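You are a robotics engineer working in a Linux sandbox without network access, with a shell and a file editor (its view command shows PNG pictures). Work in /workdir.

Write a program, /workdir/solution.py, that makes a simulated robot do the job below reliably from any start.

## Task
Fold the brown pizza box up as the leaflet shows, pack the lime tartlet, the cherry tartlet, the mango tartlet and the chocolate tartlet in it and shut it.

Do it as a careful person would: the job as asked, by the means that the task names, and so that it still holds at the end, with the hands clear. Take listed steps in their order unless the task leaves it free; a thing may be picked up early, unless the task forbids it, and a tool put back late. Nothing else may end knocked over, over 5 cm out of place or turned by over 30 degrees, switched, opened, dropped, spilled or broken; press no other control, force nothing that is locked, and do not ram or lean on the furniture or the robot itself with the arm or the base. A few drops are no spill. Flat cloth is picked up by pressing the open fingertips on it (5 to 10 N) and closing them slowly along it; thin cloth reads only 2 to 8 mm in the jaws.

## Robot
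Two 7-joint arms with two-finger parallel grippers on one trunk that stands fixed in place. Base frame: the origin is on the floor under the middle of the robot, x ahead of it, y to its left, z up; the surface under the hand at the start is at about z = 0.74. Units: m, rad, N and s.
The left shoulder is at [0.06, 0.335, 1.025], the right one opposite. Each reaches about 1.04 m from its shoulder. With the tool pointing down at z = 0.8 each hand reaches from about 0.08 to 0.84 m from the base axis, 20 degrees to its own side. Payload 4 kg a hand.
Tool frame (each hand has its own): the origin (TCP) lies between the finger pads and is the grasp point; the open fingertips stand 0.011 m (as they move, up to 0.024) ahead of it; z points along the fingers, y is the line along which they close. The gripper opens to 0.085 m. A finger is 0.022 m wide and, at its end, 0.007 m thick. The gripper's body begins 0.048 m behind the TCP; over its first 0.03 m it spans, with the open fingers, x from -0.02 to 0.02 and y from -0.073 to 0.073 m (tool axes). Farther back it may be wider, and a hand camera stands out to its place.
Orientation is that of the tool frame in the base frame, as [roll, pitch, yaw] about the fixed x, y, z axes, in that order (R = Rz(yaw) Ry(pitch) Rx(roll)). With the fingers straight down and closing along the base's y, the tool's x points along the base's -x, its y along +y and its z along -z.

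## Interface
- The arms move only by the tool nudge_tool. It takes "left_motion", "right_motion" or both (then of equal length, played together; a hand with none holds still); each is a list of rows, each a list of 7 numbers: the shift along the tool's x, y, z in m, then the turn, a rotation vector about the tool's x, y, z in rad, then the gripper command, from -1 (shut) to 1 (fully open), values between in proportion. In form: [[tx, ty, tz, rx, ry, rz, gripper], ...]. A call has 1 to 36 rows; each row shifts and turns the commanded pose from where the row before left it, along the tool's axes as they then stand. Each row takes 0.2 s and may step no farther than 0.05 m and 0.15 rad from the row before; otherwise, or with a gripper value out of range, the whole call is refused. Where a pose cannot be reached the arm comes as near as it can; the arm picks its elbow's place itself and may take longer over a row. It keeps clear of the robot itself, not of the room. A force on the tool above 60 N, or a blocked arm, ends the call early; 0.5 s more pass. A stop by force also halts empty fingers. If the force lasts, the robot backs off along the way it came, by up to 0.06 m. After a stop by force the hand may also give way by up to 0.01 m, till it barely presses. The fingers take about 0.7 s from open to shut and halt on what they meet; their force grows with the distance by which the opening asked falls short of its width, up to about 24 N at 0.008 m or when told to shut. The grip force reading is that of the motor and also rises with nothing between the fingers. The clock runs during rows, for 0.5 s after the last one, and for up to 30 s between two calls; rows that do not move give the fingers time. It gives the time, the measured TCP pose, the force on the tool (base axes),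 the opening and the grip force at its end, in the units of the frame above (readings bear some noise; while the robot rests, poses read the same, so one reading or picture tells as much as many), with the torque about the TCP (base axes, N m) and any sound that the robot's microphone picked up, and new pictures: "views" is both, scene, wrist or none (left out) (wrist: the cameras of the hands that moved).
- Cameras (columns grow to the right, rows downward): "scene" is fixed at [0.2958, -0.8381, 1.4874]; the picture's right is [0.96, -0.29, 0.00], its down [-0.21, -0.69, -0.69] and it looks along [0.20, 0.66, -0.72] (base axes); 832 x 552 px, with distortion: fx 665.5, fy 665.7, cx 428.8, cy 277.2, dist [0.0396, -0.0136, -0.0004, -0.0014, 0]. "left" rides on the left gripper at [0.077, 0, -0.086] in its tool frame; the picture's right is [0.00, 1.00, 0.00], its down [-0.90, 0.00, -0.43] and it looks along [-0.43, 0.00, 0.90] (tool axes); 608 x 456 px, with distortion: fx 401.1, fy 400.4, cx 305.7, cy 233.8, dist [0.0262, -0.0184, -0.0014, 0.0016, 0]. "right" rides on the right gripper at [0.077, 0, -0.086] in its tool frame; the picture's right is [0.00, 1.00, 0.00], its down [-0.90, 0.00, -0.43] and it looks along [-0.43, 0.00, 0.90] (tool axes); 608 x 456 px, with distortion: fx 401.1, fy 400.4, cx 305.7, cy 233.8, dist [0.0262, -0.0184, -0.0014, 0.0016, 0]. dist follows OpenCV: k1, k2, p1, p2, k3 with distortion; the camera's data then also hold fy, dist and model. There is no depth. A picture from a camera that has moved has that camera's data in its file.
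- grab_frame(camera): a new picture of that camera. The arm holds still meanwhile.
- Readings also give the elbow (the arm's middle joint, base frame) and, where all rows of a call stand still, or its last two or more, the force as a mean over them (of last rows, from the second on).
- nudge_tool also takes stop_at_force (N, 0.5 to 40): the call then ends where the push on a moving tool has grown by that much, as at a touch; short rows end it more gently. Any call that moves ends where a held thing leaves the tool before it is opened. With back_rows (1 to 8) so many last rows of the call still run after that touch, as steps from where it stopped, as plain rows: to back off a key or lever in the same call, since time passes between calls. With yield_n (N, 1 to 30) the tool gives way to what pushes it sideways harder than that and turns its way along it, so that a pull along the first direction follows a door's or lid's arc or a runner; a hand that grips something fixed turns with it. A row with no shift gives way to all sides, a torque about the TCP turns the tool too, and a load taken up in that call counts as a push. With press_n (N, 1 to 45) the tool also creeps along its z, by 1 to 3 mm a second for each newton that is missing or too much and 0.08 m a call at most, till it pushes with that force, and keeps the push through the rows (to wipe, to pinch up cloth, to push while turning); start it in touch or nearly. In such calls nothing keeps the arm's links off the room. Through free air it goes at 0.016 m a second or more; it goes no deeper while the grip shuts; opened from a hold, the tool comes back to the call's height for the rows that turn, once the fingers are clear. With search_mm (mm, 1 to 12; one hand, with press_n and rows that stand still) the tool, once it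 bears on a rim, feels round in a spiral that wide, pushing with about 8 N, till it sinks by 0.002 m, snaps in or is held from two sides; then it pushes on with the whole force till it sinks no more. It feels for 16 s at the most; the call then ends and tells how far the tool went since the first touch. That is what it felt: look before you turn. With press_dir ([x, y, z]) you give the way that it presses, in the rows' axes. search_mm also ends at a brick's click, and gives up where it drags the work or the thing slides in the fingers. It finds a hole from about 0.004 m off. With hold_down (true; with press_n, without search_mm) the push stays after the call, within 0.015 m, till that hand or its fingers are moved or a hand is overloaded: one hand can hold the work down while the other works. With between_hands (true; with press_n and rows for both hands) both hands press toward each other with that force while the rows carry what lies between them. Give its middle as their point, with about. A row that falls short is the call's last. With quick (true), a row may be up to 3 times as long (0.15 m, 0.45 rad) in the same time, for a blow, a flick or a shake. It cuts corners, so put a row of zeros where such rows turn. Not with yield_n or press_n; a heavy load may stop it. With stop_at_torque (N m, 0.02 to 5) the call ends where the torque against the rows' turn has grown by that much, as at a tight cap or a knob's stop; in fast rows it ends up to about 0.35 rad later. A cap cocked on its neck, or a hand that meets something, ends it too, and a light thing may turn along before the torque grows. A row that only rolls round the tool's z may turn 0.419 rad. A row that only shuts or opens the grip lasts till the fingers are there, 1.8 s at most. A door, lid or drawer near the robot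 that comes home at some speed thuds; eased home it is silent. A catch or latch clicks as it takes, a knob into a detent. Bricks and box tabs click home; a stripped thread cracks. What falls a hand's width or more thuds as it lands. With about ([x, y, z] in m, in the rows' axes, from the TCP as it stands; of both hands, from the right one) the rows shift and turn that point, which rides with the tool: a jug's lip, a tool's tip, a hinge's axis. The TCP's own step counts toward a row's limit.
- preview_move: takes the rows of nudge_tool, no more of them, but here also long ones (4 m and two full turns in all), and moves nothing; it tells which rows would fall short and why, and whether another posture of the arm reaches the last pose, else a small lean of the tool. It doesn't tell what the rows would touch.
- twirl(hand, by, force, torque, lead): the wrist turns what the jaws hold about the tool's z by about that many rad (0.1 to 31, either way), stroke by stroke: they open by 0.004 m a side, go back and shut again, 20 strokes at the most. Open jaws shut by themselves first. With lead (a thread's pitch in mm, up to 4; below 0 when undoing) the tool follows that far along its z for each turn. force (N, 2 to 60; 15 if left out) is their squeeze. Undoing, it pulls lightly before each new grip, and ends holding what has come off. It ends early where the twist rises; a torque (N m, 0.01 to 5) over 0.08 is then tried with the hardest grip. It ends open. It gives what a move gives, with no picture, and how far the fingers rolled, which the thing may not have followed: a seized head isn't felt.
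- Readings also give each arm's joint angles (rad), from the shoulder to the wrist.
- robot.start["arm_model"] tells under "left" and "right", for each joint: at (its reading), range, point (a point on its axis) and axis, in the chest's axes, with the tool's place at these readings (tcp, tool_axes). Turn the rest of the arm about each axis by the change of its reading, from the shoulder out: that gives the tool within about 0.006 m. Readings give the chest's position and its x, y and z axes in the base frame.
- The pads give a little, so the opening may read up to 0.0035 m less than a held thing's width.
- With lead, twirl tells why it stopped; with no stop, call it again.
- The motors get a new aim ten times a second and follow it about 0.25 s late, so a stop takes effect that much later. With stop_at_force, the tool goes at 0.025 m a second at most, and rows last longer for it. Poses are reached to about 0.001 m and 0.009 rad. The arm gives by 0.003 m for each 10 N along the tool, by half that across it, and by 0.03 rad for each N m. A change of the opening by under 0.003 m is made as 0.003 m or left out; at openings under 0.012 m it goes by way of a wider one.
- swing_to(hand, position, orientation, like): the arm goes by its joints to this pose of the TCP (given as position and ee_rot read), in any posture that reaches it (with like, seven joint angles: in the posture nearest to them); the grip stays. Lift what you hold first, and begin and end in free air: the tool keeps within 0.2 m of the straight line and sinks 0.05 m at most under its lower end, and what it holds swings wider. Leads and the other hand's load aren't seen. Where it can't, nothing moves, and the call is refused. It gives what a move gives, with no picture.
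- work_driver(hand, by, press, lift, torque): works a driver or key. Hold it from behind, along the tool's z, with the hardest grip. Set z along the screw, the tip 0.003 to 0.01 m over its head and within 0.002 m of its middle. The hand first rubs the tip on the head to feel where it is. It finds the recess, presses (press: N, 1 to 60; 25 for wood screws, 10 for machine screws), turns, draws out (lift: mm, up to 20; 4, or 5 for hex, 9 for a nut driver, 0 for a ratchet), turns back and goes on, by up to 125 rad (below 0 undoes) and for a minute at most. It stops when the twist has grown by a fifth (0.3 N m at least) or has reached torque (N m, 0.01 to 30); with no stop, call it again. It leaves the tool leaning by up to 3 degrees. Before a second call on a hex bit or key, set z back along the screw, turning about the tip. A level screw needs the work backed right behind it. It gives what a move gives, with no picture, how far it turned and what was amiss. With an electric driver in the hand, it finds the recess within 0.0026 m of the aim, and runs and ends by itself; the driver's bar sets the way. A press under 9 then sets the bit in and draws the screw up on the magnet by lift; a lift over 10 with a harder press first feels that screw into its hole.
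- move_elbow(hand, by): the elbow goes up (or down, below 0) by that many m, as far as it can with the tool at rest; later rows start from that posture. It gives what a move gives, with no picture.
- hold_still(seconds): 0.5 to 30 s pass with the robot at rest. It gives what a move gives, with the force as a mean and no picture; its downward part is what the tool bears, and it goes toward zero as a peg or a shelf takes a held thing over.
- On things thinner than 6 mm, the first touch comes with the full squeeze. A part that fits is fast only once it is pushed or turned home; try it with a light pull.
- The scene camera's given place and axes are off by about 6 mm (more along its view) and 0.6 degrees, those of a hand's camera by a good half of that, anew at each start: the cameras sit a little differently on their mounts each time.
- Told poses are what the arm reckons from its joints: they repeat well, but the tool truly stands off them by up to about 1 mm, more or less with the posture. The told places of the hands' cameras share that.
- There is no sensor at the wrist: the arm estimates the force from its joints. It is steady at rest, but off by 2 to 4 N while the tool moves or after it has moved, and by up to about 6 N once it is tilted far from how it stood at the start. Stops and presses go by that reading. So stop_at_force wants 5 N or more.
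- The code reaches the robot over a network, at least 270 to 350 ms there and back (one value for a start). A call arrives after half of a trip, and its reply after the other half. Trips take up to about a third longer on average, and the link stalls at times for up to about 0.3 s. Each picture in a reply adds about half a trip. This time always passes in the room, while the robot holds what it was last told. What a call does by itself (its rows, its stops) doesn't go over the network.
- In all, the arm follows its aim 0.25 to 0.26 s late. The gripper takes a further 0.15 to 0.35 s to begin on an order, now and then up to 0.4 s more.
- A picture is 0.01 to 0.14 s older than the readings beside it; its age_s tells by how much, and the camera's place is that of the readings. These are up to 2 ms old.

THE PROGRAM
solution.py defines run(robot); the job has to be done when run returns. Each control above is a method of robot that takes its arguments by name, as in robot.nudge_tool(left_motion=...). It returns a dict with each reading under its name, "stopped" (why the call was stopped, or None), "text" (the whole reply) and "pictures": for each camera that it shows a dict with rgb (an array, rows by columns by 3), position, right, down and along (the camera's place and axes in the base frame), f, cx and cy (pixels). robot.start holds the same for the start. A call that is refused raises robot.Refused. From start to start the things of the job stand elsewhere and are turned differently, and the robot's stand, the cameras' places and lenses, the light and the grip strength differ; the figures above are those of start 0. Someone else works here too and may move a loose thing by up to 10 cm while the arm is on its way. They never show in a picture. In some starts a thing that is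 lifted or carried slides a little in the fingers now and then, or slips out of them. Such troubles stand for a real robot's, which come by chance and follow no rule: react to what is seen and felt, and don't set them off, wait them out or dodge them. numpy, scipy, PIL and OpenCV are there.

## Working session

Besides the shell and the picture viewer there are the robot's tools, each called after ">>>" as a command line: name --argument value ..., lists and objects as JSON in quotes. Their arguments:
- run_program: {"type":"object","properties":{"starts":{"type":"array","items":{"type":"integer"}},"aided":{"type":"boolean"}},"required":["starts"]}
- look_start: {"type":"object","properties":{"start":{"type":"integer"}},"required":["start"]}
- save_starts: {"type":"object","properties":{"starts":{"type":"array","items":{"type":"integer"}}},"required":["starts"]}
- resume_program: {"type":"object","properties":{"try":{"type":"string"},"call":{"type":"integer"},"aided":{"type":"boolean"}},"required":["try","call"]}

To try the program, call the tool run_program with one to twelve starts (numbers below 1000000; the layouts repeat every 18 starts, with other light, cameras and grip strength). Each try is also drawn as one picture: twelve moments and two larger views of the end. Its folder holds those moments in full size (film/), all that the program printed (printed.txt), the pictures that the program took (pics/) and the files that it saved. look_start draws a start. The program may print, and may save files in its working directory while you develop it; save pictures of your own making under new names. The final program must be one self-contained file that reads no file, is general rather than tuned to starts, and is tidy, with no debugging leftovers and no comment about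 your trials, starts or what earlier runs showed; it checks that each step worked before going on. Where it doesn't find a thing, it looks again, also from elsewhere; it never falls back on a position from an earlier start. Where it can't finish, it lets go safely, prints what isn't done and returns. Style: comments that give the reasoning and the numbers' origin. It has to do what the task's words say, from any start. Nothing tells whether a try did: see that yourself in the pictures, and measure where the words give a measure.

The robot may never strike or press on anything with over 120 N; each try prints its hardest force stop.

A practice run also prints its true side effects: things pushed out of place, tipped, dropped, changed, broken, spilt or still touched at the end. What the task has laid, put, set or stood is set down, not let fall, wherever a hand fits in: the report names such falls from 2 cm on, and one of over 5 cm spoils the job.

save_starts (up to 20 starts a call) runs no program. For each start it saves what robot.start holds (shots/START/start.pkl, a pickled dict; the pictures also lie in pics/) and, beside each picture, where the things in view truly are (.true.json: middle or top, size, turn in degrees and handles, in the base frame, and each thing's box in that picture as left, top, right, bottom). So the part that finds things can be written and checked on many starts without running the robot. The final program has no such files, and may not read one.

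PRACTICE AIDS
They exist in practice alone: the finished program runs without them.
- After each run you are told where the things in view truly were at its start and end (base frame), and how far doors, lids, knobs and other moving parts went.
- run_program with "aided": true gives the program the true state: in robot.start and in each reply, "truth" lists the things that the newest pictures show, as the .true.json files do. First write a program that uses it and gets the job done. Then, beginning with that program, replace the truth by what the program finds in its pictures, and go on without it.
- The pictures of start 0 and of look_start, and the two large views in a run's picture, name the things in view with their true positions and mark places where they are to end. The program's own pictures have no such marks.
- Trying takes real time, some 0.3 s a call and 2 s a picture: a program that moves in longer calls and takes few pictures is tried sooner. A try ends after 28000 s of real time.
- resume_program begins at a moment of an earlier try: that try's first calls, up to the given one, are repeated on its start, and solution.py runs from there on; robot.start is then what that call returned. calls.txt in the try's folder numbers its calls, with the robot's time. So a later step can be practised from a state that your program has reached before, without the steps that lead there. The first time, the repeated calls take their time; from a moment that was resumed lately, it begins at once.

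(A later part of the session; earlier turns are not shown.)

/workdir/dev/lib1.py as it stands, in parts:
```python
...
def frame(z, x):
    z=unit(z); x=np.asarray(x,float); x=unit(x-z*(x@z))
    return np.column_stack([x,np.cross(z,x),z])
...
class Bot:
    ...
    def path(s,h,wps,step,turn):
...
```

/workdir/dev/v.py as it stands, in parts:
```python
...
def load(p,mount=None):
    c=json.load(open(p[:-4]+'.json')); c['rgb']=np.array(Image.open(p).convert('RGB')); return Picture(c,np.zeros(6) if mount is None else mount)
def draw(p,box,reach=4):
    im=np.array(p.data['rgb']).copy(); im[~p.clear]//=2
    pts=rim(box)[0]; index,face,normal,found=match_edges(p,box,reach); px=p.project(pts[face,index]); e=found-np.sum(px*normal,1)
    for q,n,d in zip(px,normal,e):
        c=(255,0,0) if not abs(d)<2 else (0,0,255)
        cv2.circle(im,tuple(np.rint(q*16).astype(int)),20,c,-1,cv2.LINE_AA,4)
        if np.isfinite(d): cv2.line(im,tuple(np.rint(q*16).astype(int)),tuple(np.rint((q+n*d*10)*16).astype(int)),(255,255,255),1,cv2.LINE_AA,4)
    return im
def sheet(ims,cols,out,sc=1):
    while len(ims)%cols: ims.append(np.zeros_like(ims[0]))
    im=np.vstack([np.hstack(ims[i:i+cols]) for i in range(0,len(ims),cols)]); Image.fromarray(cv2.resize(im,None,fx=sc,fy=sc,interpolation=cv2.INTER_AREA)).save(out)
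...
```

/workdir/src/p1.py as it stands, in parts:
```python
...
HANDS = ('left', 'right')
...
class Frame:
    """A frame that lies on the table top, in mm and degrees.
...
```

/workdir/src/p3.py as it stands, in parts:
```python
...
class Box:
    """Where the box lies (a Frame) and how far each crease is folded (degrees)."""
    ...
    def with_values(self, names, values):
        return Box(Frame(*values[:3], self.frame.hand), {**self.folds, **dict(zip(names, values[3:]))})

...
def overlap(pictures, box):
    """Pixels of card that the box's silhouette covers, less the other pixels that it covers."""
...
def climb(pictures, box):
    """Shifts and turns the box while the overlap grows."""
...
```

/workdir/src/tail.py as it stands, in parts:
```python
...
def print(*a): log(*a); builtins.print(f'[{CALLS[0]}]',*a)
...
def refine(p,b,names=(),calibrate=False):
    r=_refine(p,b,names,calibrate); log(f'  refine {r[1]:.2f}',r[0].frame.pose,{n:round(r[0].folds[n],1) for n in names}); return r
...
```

```bash
cd /workdir; cat runs/089_start40/log.txt | tail -40; ls runs/089_start40/pics | tail -30; cat dev/v.py; cat dev/t15.py; cat src/tail.py
```

```text
[209] 799s shut<attempt:1355 l[-0.5 15.1 74.6] F[-2.4 -0.3  1.4] r[  -0.9 -105.2   29.1] F[ 1.6  0.4 -1.7]
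[210] 804s shut<attempt:1359 l[-0.5 16.2 75.6] F[-1.6 -1.9 -0.1] r[ -1.5 -94.   45.8] F[  1.7   3.5 -10.7]
[211] 807s shut<attempt:1362 l[-0.9 13.4 56.7] F[-1.3 -4.8 -7.1] r[ -1.5 -94.   45.7] F[  1.4   3.4 -10.3]
[212] 812s shut<attempt:1366 l[-1.5 12.4 51.3] F[-2.5 -2.1  0.9] r[ -1.1 -64.6  48.6] F[ 0.7  0.4 -2.1]
[213] 815s shut<attempt:1369 l[  0.3 180.2 129.9] F[-3.7 -0.2  1.7] r[ -1.1 -64.7  48.5] F[ 0.9  0.7 -1. ]
[214] 820s shut<attempt:1370 l[  0.6 179.7 129.8] F[-3.7 -0.1  2.2] r[ -1.1 -64.6  48.6] F[ 0.9  0.6 -1. ]
[215] 822s shut<attempt:1371 l[  0.6 179.7 129.8] F[-3.5 -0.4  2.1] r[ -1.1 -80.1 124.9] F[ 0.2 -1.6 -0.6]
[216] 826s shut<attempt:1372 l[  0.6 179.7 129.8] F[-3.3 -0.3  2.2] r[ -1.  -80.1 125.3] F[ 0.7 -1.4 -0.6]
[217] 830s shoot<shoot_box:754 l[532.3  99.5 320.2] F[-3.1  0.4 -0.8] r[ 534.8 -237.1  240. ] F[ 0.1 -0.5 -0.7]
[217]   refine 0.71 [ 534.  -104.8    0.5] {'lid': np.float64(75.8)}
[217]   LOOK box[ 534.  -104.8    0.5] lid=75.8/None bias-0.5 | 
[217]   trouble: the lid does not stay shut
[218] 833s withdraw<attempt:251 l[  0.2 204.9 320.2] F[-3.   0.3 -0.5] r[  -0.4 -131.7  239.9] F[ 0.1 -0.2 -0.7]
[219] 835s shoot<shoot_box:754 l[532.3 102.4 320.3] F[-3.5  0.8 -0.6] r[ 534.8 -234.5  239.9] F[ 1.1 -0.9 -0.2]
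[219]   refine 0.49 [ 533.9 -105.4    0.4] {'lid': np.float64(59.2)}
[220] 838s shoot<shoot_box:754 l[532.  101.5 369.5] F[-2.3  0.   0.5] r[ 534.4 -235.4  289.6] F[ 0.6  0.3 -1. ]
[220]   refine 0.57 [ 533.8 -105.5    0.4] {'lid': np.float64(43.0)}
[221] 842s shoot<shoot_box:754 l[533.2 101.5 319.8] F[-3.1  2.   1.6] r[ 535.  -235.3  239.9] F[ 1.4 -0.3 -2.3]
[221]   refine 0.57 [ 533.8 -105.3    0.5] {'lid': np.float64(56.5)}
[221]   LOOK box[ 533.8 -105.3    0.5] lid=56.5/None bias-0.5 | 
[222] 847s approach<shut:1061 l[  0.2 359.8 280. ] F[-1.7  2.   1.5] r[  -0.1 -119.5  189.6] F[ 2.  -1.2 -1.3]
[223] 850s approach<shut:1062 l[ -0.1 326.  152.6] F[-3.6 -1.2  1.2] r[  -0.5 -104.9   27.8] F[ 3.5  1.  -1.2]
[224] 855s shut<attempt:1351 l[-0.6 80.1 79.9] F[-2.2 -0.9  1.9] r[  -0.4 -105.1   27.8] F[ 2.8 -0.8 -1.8]
[225] 858s shut<attempt:1355 l[-0.5 16.  74.1] F[-2.  -0.9  1. ] r[  -0.4 -105.    27.7] F[ 2.7 -0.9 -1.8]
[226] 863s shut<attempt:1359 l[-0.6 16.1 74.4] F[-2.  -1.1  1.5] r[ -1.8 -93.3  45.7] F[  3.1   1.3 -11. ]
[227] 867s shut<attempt:1362 l[-2.  12.5 51.1] F[-0.9 -0.6  1.7] r[ -1.7 -93.3  45.7] F[  3.    1.3 -11. ]
[228] 871s shut<attempt:1366 l[-1.7 12.5 51.2] F[-1.5 -1.6  1.5] r[ -1.3 -65.1  47.8] F[ 1.2  0.4 -2. ]
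[229] 874s shut<attempt:1369 l[ -0.1 180.7 129.9] F[-3.6  0.5  2.5] r[ -1.4 -65.   47.8] F[ 1.5  0.5 -2. ]
[230] 879s shut<attempt:1370 l[  0.  180.7 129.8] F[-3.6  0.3  2.6] r[ -1.4 -65.   47.8] F[ 1.5  0.4 -2. ]
[231] 882s shut<attempt:1371 l[  0.  180.7 129.8] F[-3.3 -0.1  3. ] r[ -0.5 -81.  125.1] F[ 2.  -1.3 -2. ]
[232] 886s shut<attempt:1372 l[  0.  180.7 129.8] F[-3.5  0.1  2.9] r[ -0.5 -80.8 124.8] F[ 1.9 -1.1 -2.1]
[233] 890s shoot<shoot_box:754 l[532.3 101.9 319.7] F[-1.8  1.1  0.8] r[ 534.2 -235.9  239.4] F[ 1.6 -0.1 -2.5]
[233]   refine 0.57 [ 534.  -103.6    0.4] {'lid': np.float64(76.3)}
[234] 893s shoot<shoot_box:754 l[532.3 103.5 369.2] F[-2.2 -1.5  0.7] r[ 534.8 -234.1  290.3] F[ 1.9 -1.3 -1.9]
[234]   refine 0.45 [ 533.9 -103.9    0.5] {'lid': np.float64(44.2)}
[235] 897s shoot<shoot_box:754 l[532.6 103.5 320.4] F[-1.1  1.3  0.9] r[ 534.9 -234.2  239.2] F[ 2.7 -0.1 -2. ]
[235]   refine 0.70 [ 534.3 -103.9    0.5] {'lid': np.float64(83.8)}
[235]   LOOK box[ 534.3 -103.9    0.5] lid=83.8/None bias-0.5 | 
[235] END 14 897s box[ 534.3 -103.9    0.5] lid=83.8/None
[235] finished
250_right.json
250_right.png
263_left.json
263_left.png
263_right.json
263_right.png
265_left.json
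265_left.png
265_right.json
265_right.png
266_left.json
266_left.png
266_right.json
266_right.png
268_left.json
268_left.png
268_right.json
268_right.png
281_left.json
281_left.png
281_right.json
281_right.png
282_left.json
282_left.png
282_right.json
282_right.png
283_left.json
283_left.png
283_right.json
283_right.png
import sys,json,time,glob
sys.path.insert(0,'/workdir/dev')
exec(''.join(open(f'/workdir/src/p{i}.py').read() for i in (1,2,3)))
from PIL import Image
np.set_printoptions(precision=1,suppress=True,linewidth=170)
def load(p,mount=None):
    c=json.load(open(p[:-4]+'.json')); c['rgb']=np.array(Image.open(p).convert('RGB')); return Picture(c,np.zeros(6) if mount is None else mount)
def draw(p,box,reach=4):
    im=np.array(p.data['rgb']).copy(); im[~p.clear]//=2
    pts=rim(box)[0]; index,face,normal,found=match_edges(p,box,reach); px=p.project(pts[face,index]); e=found-np.sum(px*normal,1)
    for q,n,d in zip(px,normal,e):
        c=(255,0,0) if not abs(d)<2 else (0,0,255)
        cv2.circle(im,tuple(np.rint(q*16).astype(int)),20,c,-1,cv2.LINE_AA,4)
        if np.isfinite(d): cv2.line(im,tuple(np.rint(q*16).astype(int)),tuple(np.rint((q+n*d*10)*16).astype(int)),(255,255,255),1,cv2.LINE_AA,4)
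    return im
def sheet(ims,cols,out,sc=1):
    while len(ims)%cols: ims.append(np.zeros_like(ims[0]))
    im=np.vstack([np.hstack(ims[i:i+cols]) for i in range(0,len(ims),cols)]); Image.fromarray(cv2.resize(im,None,fx=sc,fy=sc,interpolation=cv2.INTER_AREA)).save(out)
def true_pose(T):
    # panel centres along the box's axis give the yaw more finely than the rounded figure
    c=in_mm(T['box']['centre']); yaw=T['box']['yaw']
    if 'lid flap' in T and 'inner wall' in T and abs(T['lid flap']['now'])<1 and abs(T['inner wall']['now'])<1:
        d=in_mm(T['lid flap']['pivot'])-in_mm(T['inner wall']['pivot']); yaw=np.degrees(np.arctan2(-d[0],d[1]))
    return vec(c[0],c[1],(yaw+90)%180-90)
import sys,pickle; sys.path.insert(0,'/workdir/dev'); from v import *
_,c,s,_=pickle.load(open('runs/085_start37/state7.pkl','rb')); pose,hand,folds=s['box']; print(pose)
P=[load(f'runs/086_start37/pics/131_{h}.png',s['mounts'][h]) for h in HANDS]
for g in (20,26,30,34,38,42,46,51):
    t=time.time(); b=best_fit(P,[Box(Frame(*pose,hand),{**folds,'floor':g})],['floor']); o=overlap(P,b); v=b.values(['floor']); b,sh=refine(P,b,['floor'])
    print(g,v,o,'refined',b.values(['floor']),round(sh,2),round(time.time()-t,2))

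# ======== DEV TAIL ========
import pickle,base64,builtins,sys
np.set_printoptions(precision=1,suppress=True,linewidth=200)
RESUME=None; STOP=None
LOG=open('log.txt','w'); CALLS=[0]; TR={}
def log(*a):
    builtins.print(f'[{CALLS[0]}]',*a,file=LOG,flush=True)
def print(*a): log(*a); builtins.print(f'[{CALLS[0]}]',*a)
def truth(res):
    t=res.get('truth') or []
    if isinstance(t,dict): t=t.get('things',t)
    return {x['name'].replace('brown pizza box','').strip() or 'box':x for x in t}
class Spy:
    def __init__(s,r): s.r=r; s.start=r.start; s.Refused=r.Refused; s.job=None
    def __getattr__(s,n):
        def call(**k):
            CALLS[0]+=1; res=getattr(s.r,n)(**k)
            if res.get('pictures') and res.get('truth'): TR.clear(); TR.update(truth(res))
            if n=='grab_frame': return res
            a=s.job.arms; old=a.reply; a.reply=res; f=sys._getframe(3); f=f.f_back if f.f_code.co_name=="move" else f; f=f.f_back if f.f_code.co_name in("travel","roll") else f; nm=f.f_code.co_name+'<'+f.f_back.f_code.co_name
            o=' '.join(f"{h[0]}{a.tip(h)} F{a.force(h)}"+(f" g{a.opening(h):.1f}/{res[h+'_grip_force']}" if a.opening(h)>1 else '') for h in HANDS); a.reply=old
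            x=[l[:260] for l in res['text'].splitlines() if any(w in l for w in('out of reach','heard','itself','stopped'))]
            log(f"{res['time_s']:.0f}s {nm}:{f.f_lineno}",o,*x)
            return res
        return call
def tname(n,hand):
    n={'front':'front wall','top':'wall top','inner':'inner wall','back':'back wall','flap':'lid flap'}.get(n,n).replace(' wing',' lid wing')
    return n.replace('near','left' if hand>0 else 'right').replace('far','right' if hand>0 else 'left')
def report(job,names):
    b=job.box; o=f'box{b.frame.pose}'
    if 'box' in TR: o+=f" err{b.frame.pose[:2]-in_mm(TR['box']['centre'])[:2]} yaw{(TR['box']['yaw']+90)%180-90}"
    for n in names: o+=f" {n}={b.folds[n]:.1f}/{TR.get(tname(n,b.frame.hand),{}).get('now')}"
    return o
_refine=refine
def refine(p,b,names=(),calibrate=False):
    r=_refine(p,b,names,calibrate); log(f'  refine {r[1]:.2f}',r[0].frame.pose,{n:round(r[0].folds[n],1) for n in names}); return r
_look=Job.look
def look(self,creases=(),*g):
    try: _look(self,creases,*g)
    finally: log('  LOOK',report(self,creases),f'bias{self.bias[1]:.1f} |',' '.join(f"{''.join(w[0] for w in n.split())}={v['now']}" for n,v in sorted(TR.items()) if abs(v.get('now',0))>2))
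Job.look=look
def peek(job,tag,cam='scene'):
    res=job.arms.robot.grab_frame(camera=cam) if cam else None
    log('  PEEK',tag,' '.join(f"{''.join(w[0] for w in n.split())}={v['now']}" for n,v in sorted(TR.items()) if abs(v.get('now',0))>2), in_mm(TR['box']['centre'])[:2]-job.box.frame.pose[:2] if 'box' in TR else '')
EXP=None
def run(robot):
    spy=Spy(robot)
    if RESUME:
        first,CALLS[0],d,ad=pickle.loads(base64.b64decode(RESUME[min(RESUME,key=lambda t:abs(t-robot.start['time_s']))])); spy.start=dict(robot.start,arm_model=ad['model'])
        job=Job(spy); job.arms.__dict__.update(ad); d=dict(d); box=d.pop('box'); tab=d.pop('table'); job.__dict__.update(d)
        job.box=Box(Frame(*box[0],box[1]),box[2]); job.arms.frame=job.box.frame; job.table=Table.__new__(Table); job.table.edge,job.table.leaflet=tab[0],tab[1].astype(float); job.table.top=np.unpackbits(tab[2])[:GRID[...,0].size].reshape(GRID.shape[:2])>0
    else: job=Job(spy); first=0
    spy.job=job; steps=job.steps()
    if EXP and not EXP(job,first): return
    for i,(name,work,creases) in list(enumerate(steps))[first:STOP]:
        if job.table:
            d={k:v for k,v in job.__dict__.items() if k!='arms'}; d['box']=(job.box.frame.pose,job.box.frame.hand,job.box.folds); d['table']=(job.table.edge,job.table.leaflet[::7].astype(np.int16),np.packbits(job.table.top))
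            pickle.dump((i,CALLS[0],d,{k:v for k,v in job.arms.__dict__.items() if k not in('robot','reply','frame')}),open(f'state{i}.pkl','wb'))
        log('STEP',i,name)
        ok=job.attempt(work,creases,TRIES if work!=job.pack else 2*TRIES)
        if job.box: log('END',i,f"{job.arms.reply['time_s']:.0f}s",report(job,creases[0] if creases else []))
        if work==job.pack and ok: print('packed',*[f'{n}{job.box.frame.from_room(p)[:2]}' for n,p in job.tartlets.items()])
        if i==0 and ok: log('TABLE',job.table.edge,job.tartlets,job.mounts)
        if not ok: print('FAILED',i,name); break
    else: print('finished')
TRIES=4
def trace(*fns):
    _move=Arms.move
    def move(self,paths,step=30,**o):
        f=sys._getframe(1); n=max(map(len,paths.values()))
        if f.f_code.co_name not in fns or o: return _move(self,paths,step,**o)
        if len(paths)>1: _move(self,paths,step); peek(self.robot.job,f'L{f.f_lineno}'); return
        (h,w),=paths.items(); k=2 if n<14 else 3
        if n>16: k=9
        for i in range(0,n,k): _move(self,{h:w[i:i+k]},step); peek(self.robot.job,f'L{f.f_lineno}.{i}')
    Arms.move=move
def fine(*fns):
    "one waypoint of the first hand at a time, with a peek after each"
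    _move=Arms.move
    def move(self,paths,step=30,**o):
        f=sys._getframe(1)
        if f.f_code.co_name not in fns or o: return _move(self,paths,step,**o)
        h=list(paths)[0]; w=paths[h]; k=1 if len(w)<8 else 3 if len(w)<10 else 8
        for i in range(0,len(w),k): _move(self,{**({g:p for g,p in paths.items()} if i==0 else {}),h:w[i:i+k]},step); peek(self.robot.job,f'L{f.f_back.f_lineno}.{i}','scene')
    Arms.move=move
```

```bash
cd /workdir; cat > dev/t16.py <<'E'
import sys,pickle; sys.path.insert(0,'/workdir/dev'); from v import *
SH={'back': 89, 'lid': 91, **dict.fromkeys(['flap', 'near wing', 'far wing', 'near back ear', 'far back ear'], 89)}
ims=[]
for run,n in (('089_start40',263),('089_start40',265),('089_start52',None)):
    _,c,s,_=pickle.load(open(f'runs/{run}/state14.pkl','rb')); pose,hand,folds=s['box']
    if n is None: n=int(sorted(glob.glob(f'runs/{run}/pics/*_left.png'))[-1].split('/')[-1][:3])
    P=[load(f'runs/{run}/pics/{n:03d}_{h}.png',s['mounts'][h]) for h in HANDS]
    b=Box(Frame(*pose,hand),{**folds,**SH}); b,sh=refine(P,climb(P,b)); print(run,n,b.frame.pose,sh)
    for p in P:
        ims.append(draw(p,b)); m=np.array(p.data['rgb']).copy(); m[p.card]=(255,0,255); ims.append(m)
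sheet(ims,4,'dev/o.png',0.75)
E
python3 dev/t16.py
```

```text
089_start40 263 [ 534.  -104.8    0.5] 0.8920454545454546
089_start40 265 [ 534.  -105.1    0.4] 0.8212290502793296
089_start52 279 [538.9 -71.5  -0.8] 0.7068965517241379
```

View /workdir/dev/o.png

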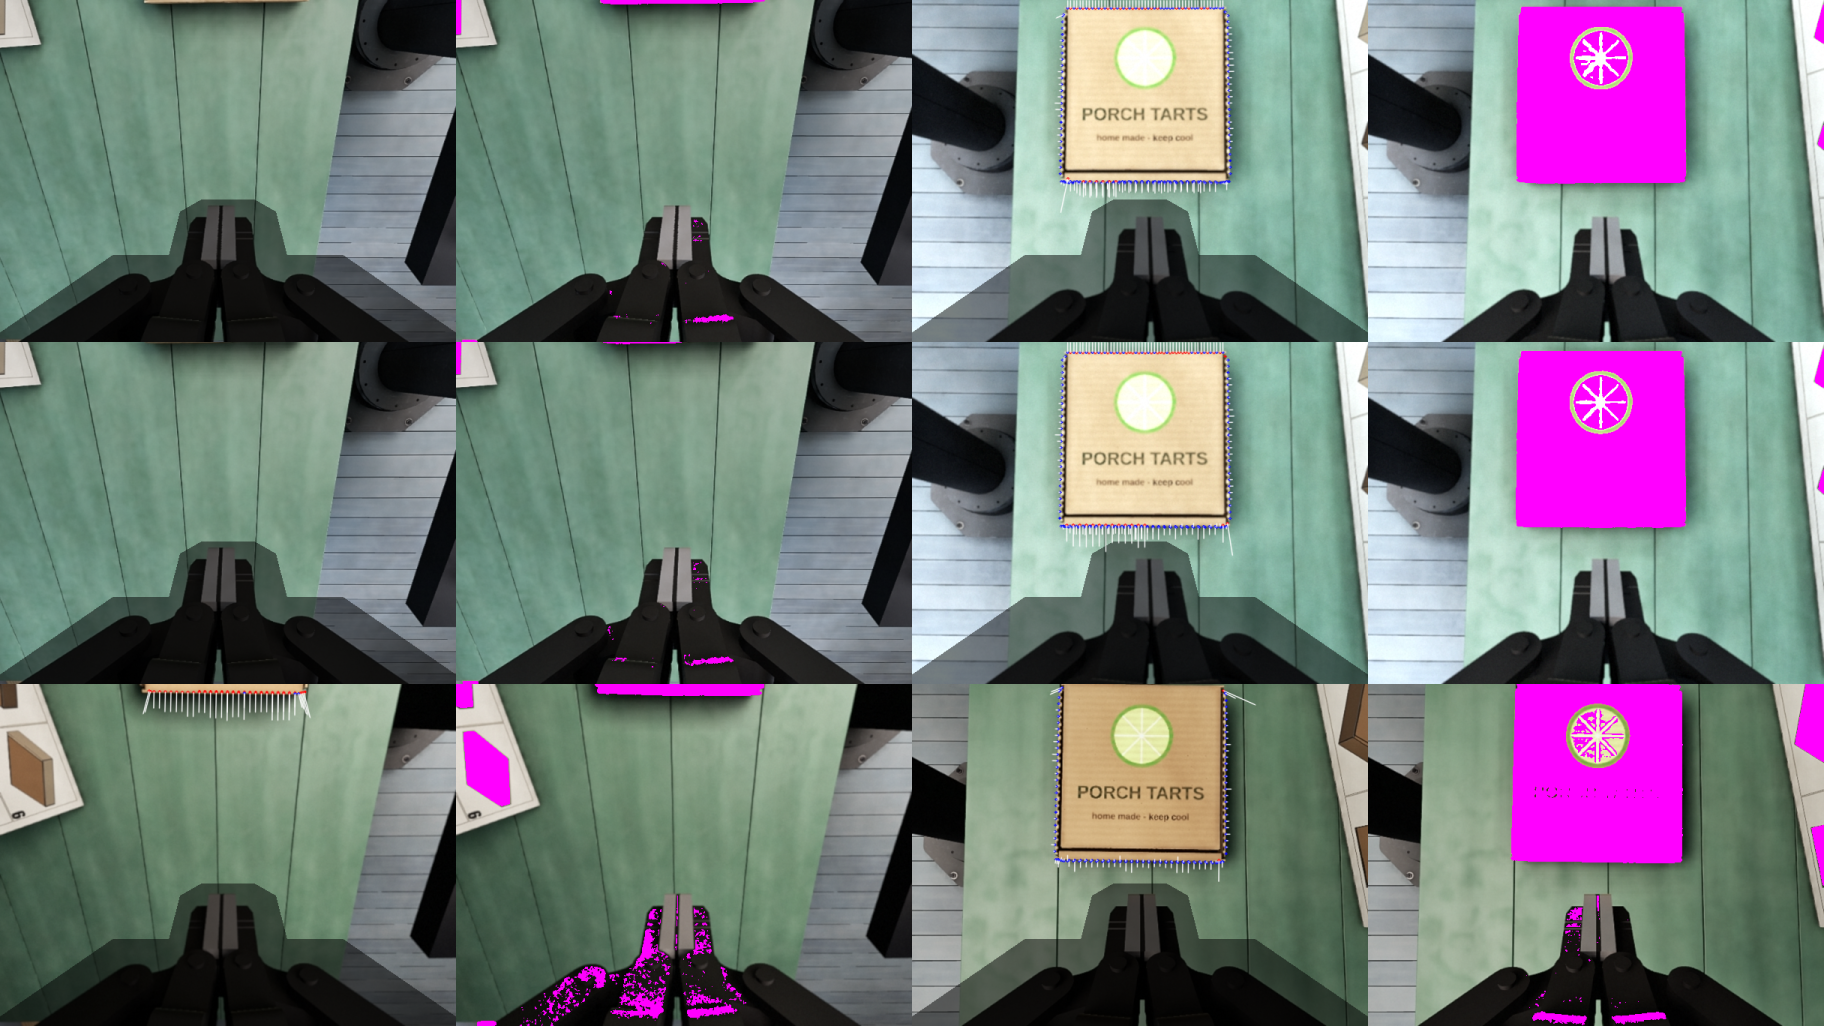

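```bash
cd /workdir; cat > dev/t17.py <<'E'
import sys,pickle; sys.path.insert(0,'/workdir/dev'); from v import *
SH=[{'back': 89, 'lid': 91, **dict.fromkeys(['flap', 'near wing', 'far wing', 'near back ear', 'far back ear'], 89)},{'back': 51, 'lid': 55, 'flap': 66}, {'back': 43, 'lid': 15, 'flap': 66}]
for run,n in (('089_start40',263),('089_start40',265),('089_start52',None),('089_start53',None)):
    _,c,s,_=pickle.load(open(f'runs/{run}/state14.pkl','rb')); pose,hand,folds=s['box']
    if n is None: n=int(sorted(glob.glob(f'runs/{run}/pics/*_left.png'))[-1].split('/')[-1][:3])
    P=[load(f'runs/{run}/pics/{n:03d}_{h}.png',s['mounts'][h]) for h in HANDS]
    print(run,n,s['mounts'])
    for g in SH:
        b=climb(P,Box(Frame(*pose,hand),{**folds,**g})); print('  ',b.frame.pose,overlap(P,b),[overlap(P,b.with_values(['lid'],np.r_[b.frame.pose,a])) for a in range(30,103,6)])
E
python3 dev/t17.py; cat src/p2.py
```

```text
089_start40 263 {'left': array([ 4. , -2.3, -3.3, -8. , -3.5, -2.1]), 'right': array([-3. , -3.7, -1.8,  2.3, -0. , -5.8])}
   [ 533.8 -103.     0.5] 47151 [np.int64(36557), np.int64(36351), np.int64(36874), np.int64(38017), np.int64(39648), np.int64(41423), np.int64(43086), np.int64(44667), np.int64(46102), np.int64(47081), np.int64(47151), np.int64(47151), np.int64(47149)]
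   [ 533.8 -113.     0.5] 38830 [np.int64(17028), np.int64(31158), np.int64(38001), np.int64(38848), np.int64(38858), np.int64(37995), np.int64(35748), np.int64(32613), np.int64(31315), np.int64(32076), np.int64(33455), np.int64(35093), np.int64(36520)]
   [ 533.8 -107.     0.5] -5672 [np.int64(3710), np.int64(10532), np.int64(20599), np.int64(33298), np.int64(36187), np.int64(37262), np.int64(37418), np.int64(36444), np.int64(34407), np.int64(31224), np.int64(31236), np.int64(32401), np.int64(33923)]
089_start40 265 {'left': array([ 4. , -2.3, -3.3, -8. , -3.5, -2.1]), 'right': array([-3. , -3.7, -1.8,  2.3, -0. , -5.8])}
   [ 533.8 -105.     0.5] 47203 [np.int64(34363), np.int64(36154), np.int64(36637), np.int64(37845), np.int64(39516), np.int64(41270), np.int64(42967), np.int64(44596), np.int64(46096), np.int64(47153), np.int64(47203), np.int64(47203), np.int64(47203)]
   [ 533.8 -109.     0.5] 37795 [np.int64(15662), np.int64(29531), np.int64(36783), np.int64(37801), np.int64(37858), np.int64(37127), np.int64(34951), np.int64(31900), np.int64(30250), np.int64(31001), np.int64(32344), np.int64(34036), np.int64(35585)]
   [ 533.8 -107.     0.5] -6620 [np.int64(3090), np.int64(10162), np.int64(21097), np.int64(32939), np.int64(35669), np.int64(36416), np.int64(36407), np.int64(35098), np.int64(33014), np.int64(30011), np.int64(30302), np.int64(31453), np.int64(33073)]
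089_start52 279 {'left': array([ 4.1, -0.8, -2.6,  5. ,  1.5, -0.1]), 'right': array([-1.9, -1.3,  0.6, -2.3, 10.2,  1. ])}
   [538.9 -69.4  -0.8] 47046 [np.int64(39887), np.int64(35933), np.int64(36242), np.int64(37496), np.int64(39076), np.int64(40887), np.int64(42639), np.int64(44264), np.int64(45872), np.int64(46954), np.int64(47046), np.int64(47044), np.int64(47044)]
   [538.9 -81.4  -0.8] 41027 [np.int64(19119), np.int64(33407), np.int64(39493), np.int64(40806), np.int64(41050), np.int64(40568), np.int64(38543), np.int64(35396), np.int64(33043), np.int64(33646), np.int64(35051), np.int64(36739), np.int64(38262)]
   [538.9 -71.4  -0.8] -3512 [np.int64(6041), np.int64(12722), np.int64(21495), np.int64(33962), np.int64(36910), np.int64(38934), np.int64(39597), np.int64(39505), np.int64(37826), np.int64(34796), np.int64(33363), np.int64(34282), np.int64(35925)]
089_start53 259 {'left': array([ 0.6,  0.1,  3. , -3.4,  1.1,  2.7]), 'right': array([ 4.3,  3.2, -1.1,  2.4,  0.1,  7.6])}
   [572.7 -74.5  -0.3] 47791 [np.int64(41157), np.int64(37140), np.int64(37469), np.int64(38672), np.int64(40302), np.int64(42059), np.int64(43717), np.int64(45261), np.int64(46757), np.int64(47727), np.int64(47791), np.int64(47791), np.int64(47791)]
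   [572.7 -90.5  -0.3] 41362 [np.int64(22785), np.int64(38772), np.int64(41425), np.int64(41569), np.int64(41453), np.int64(40589), np.int64(38354), np.int64(35206), np.int64(33424), np.int64(34188), np.int64(35524), np.int64(37129), np.int64(38671)]
   [572.7 -76.5  -0.3] -5054 [np.int64(4854), np.int64(12015), np.int64(22469), np.int64(35080), np.int64(38219), np.int64(39406), np.int64(39790), np.int64(39637), np.int64(38014), np.int64(35130), np.int64(33626), np.int64(34504), np.int64(35980)]

# --------------------------------------------------------------------------- the arms

SHOULDERS = {'left': vec(60, 335, 285), 'right': vec(60, -335, 285)}
WRIST = 333             # from the fingertips back to the wrist's middle
REACH = vec(255, 690)   # from shoulder to wrist; the elbow stops at 230, and the arm is straight at 735
POSTURE = [-0.5, 0.2, -0.9, 1.5, 0.1, 1.5, 2.7]     # elbow out; the last joint has room for a quarter turn


def tip_ahead(gap):
    """How far the fingertips stand ahead of the TCP (mm): the fingers swing on a linkage."""
    return np.interp(gap, [0, 12, 25, 40, 55.6, 71, 85], [23.8, 24.4, 23.8, 22.3, 19.8, 15.8, 10.7])


class Way:
    """A waypoint of the fingertips; what is left out stays as it was.

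    along: where the fingers point; camera: the side to which the hand camera stands out;
    push: the force (N) that the fingertips are to exert there; rows: least number of 0.2 s rows.
    """

    def __init__(self, tip=None, along=None, camera=None, gap=None, push=None, rows=1):
        self.tip, self.along, self.camera = tip, along, camera
        self.gap, self.push, self.rows = gap, push, rows


class Arms:
    """Moves both hands along waypoints that are given in `self.frame`."""

    def __init__(self, robot):
        self.robot, self.reply, self.frame = robot, robot.start, ROOM
        self.model = robot.start['arm_model']
        self.gap = {hand: self.opening(hand) for hand in HANDS}
        self.clicks = 0     # how many the microphone has picked up
        self.forget_aim()

    def forget_aim(self):
        """At the start, and after a call that ends early, the command is where the hands stand."""
        self.aim = {hand: self.measured(hand) for hand in HANDS}    # the pose last commanded
        self.goal = dict(self.aim)                                  # the same without the allowance for a push
        self.push = {hand: np.zeros(3) for hand in HANDS}

    def call(self, control, **arguments):
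        try:
            self.reply = control(**arguments)
        except self.robot.Refused as refusal:
            self.forget_aim()
            raise Trouble('a move was refused (%s)' % refusal) from refusal
        self.clicks += sum(line.count('click') for line in self.reply['text'].splitlines() if 'heard' in line)

    def measured(self, hand):
        return (in_mm(self.reply[hand + '_position']),
                Rotation.from_euler('xyz', self.reply[hand + '_ee_rot']).as_matrix())

    def opening(self, hand):
        return self.reply[hand + '_finger_gap'] * 1000

    def tip(self, hand):
        tcp, axes = self.measured(hand)
        return self.frame.from_room(tcp + axes[:, 2] * tip_ahead(self.opening(hand)))

    def force(self, hand):
        """The force that the hand exerts."""
        return -np.array(self.reply[hand + '_ft_force']) @ self.frame.axes

    def give(self, hand, force):
        """Shift (mm) and turn (rad) by which the arm yields to a force at the fingertips.

        Commanding that much beyond a contact makes the arm a spring that exerts the force. The joints
        yield by 1 and 2 mrad per N m (shoulder and elbow, wrist); the rest is the task's 0.3 mm/N along
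        the tool and half that across it.
        """
        model = self.model[hand]
        turn, shift, points, axes = np.eye(3), np.zeros(3), [], []
        for point, axis, at, now in zip(np.array(model['point']), np.array(model['axis']), model['at'],
                                        self.reply[hand + '_joint angles']):
            points.append(turn @ point + shift)
            axes.append(turn @ unit(axis))
            joint = turned(unit(axis), np.degrees(now - at))
            turn, shift = turn @ joint, shift + turn @ (point - joint @ point)
        tcp, along = turn @ model['tcp'] + shift, turn @ model['tool_axes'][2]
        jacobian = np.vstack([np.cross(axes, tcp - np.array(points)).T, np.transpose(axes)])
        moment = np.cross(along * tip_ahead(0) / 1000, force)
        yields = jacobian @ (vec(1, 1, 1, 1, 2, 2, 2) * 1e-3 * (jacobian.T @ np.r_[force, moment]))
        return yields[:3] * 1000 + 0.15 * (force + along * (along @ force)), yields[3:] + 0.015 * moment

    def plan(self, hand, ways, step):
        """The commanded pose and opening of each row."""
        (tcp, axes), (goal, wanted), gap = self.aim[hand], self.goal[hand], self.gap[hand]
        tip, push, rows = goal + wanted[:, 2] * tip_ahead(gap), self.push[hand], []
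        for way in ways:
            gap = gap if way.gap is None else way.gap
            if way.tip is not None:
                tip, push = self.frame.to_room(way.tip), np.zeros(3)
            if way.push is not None:
                push = self.frame.axes @ way.push
            wanted = tool_axes(wanted[:, 2] if way.along is None else self.frame.axes @ way.along,
                               wanted[:, 0] if way.camera is None else self.frame.axes @ way.camera)
            goal = tip - wanted[:, 2] * tip_ahead(gap)
            shift, turn = self.give(hand, push)
            end, end_axes = goal + shift, Rotation.from_rotvec(turn).as_matrix() @ wanted
            swing = Rotation.from_matrix(axes.T @ end_axes).as_rotvec()
            count = max(way.rows, int(np.ceil(max(np.linalg.norm(end - tcp) / step, np.linalg.norm(swing) / 0.14))))
            rows += [(tcp + (end - tcp) * part, axes @ Rotation.from_rotvec(swing * part).as_matrix(), gap)
                     for part in np.arange(1, count + 1) / count]
            tcp, axes = end, end_axes
        self.goal[hand], self.push[hand] = (goal, wanted), push
        return rows

    def move(self, paths, step=30, **options):
        """Plays the waypoints of one hand or both, at no more than `step` mm a row."""
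        plans = {hand: self.plan(hand, ways, step) for hand, ways in paths.items()}
        count = max(map(len, plans.values()))
        for first in range(0, count, 36):
            motions = {}
            for hand, plan in plans.items():
                rows = motions[hand + '_motion'] = []
                for index in range(first, min(first + 36, count)):
                    (tcp, axes), (end, end_axes, gap) = self.aim[hand], plan[min(index, len(plan) - 1)]
                    row = [*(end - tcp) @ axes / 1000, *Rotation.from_matrix(axes.T @ end_axes).as_rotvec(),
                           np.clip(gap / 42.5 - 1, -1, 1)]
                    rows.append([float(value) for value in row])
                    self.aim[hand], self.gap[hand] = (end, end_axes), gap
            self.call(self.robot.nudge_tool, **motions, **options)
            short = [hand for hand in plans if hand + ' hand out of reach' in self.reply['text']]
            if self.reply['stopped'] or short:
                self.forget_aim()
                raise Trouble('a move ended early (%s)' % (self.reply['stopped'] or 'out of reach'))

    def travel(self, paths, **options):
        """A move through free air. Its end shows how far the command has crept from what was reckoned."""
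        self.move({hand: ways + [Way()] for hand, ways in paths.items()}, step=45, **options)
        for hand in paths:
            # Only part of the miss is taken over, as the rest may be the joints' friction.
            tcp, axes = self.aim[hand]
            self.aim[hand] = (tcp + 0.6 * (self.measured(hand)[0] - tcp), axes)

    def wait(self, seconds):
        self.call(self.robot.hold_still, seconds=seconds)

    def swing(self, hand, tip):
        """Brings a hand, pointing down, to a place by its joints, in the posture that leaves its wrist free to turn."""
        self.call(self.robot.swing_to, hand=hand, position=list((tip + tip_ahead(0) * Z) / 1000 + TABLE_Z * Z),
                  orientation=[np.pi, 0, np.pi], like=POSTURE)
        self.forget_aim()

    def overreach(self, hand, tip, along=-Z):
        """By how much (a level vector) the wrist would stand too far from the shoulder, or too near."""
        arm = self.frame.to_room(tip) - WRIST * unit(self.frame.axes @ along) - SHOULDERS[hand]
        level, limits = np.hypot(*arm[:2]), np.sqrt(np.maximum(REACH ** 2 - arm[2] ** 2, 0))
        return (level - np.clip(level, *limits)) * unit(arm * vec(1, 1, 0)) @ self.frame.axes

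    def nearest(self, hand, tip, along=-Z):
        """The place nearest to `tip`, at its height, that the hand can reach."""
        return tip - self.overreach(hand, tip, along)

    def withdraw(self, height):
        """Draws both hands back along their fingers, the way they came, until they are that high."""
        paths = {}
        for hand in HANDS:
            tip, along = self.tip(hand), self.measured(hand)[1][:, 2] @ self.frame.axes
            back = np.clip((height - tip[2]) / max(-along[2], 0.1), 0, 150)
            paths[hand] = [Way(tip - min(back, 4) * along, rows=2), Way(self.nearest(hand, tip - back * along, along))]
        self.move(paths)
```

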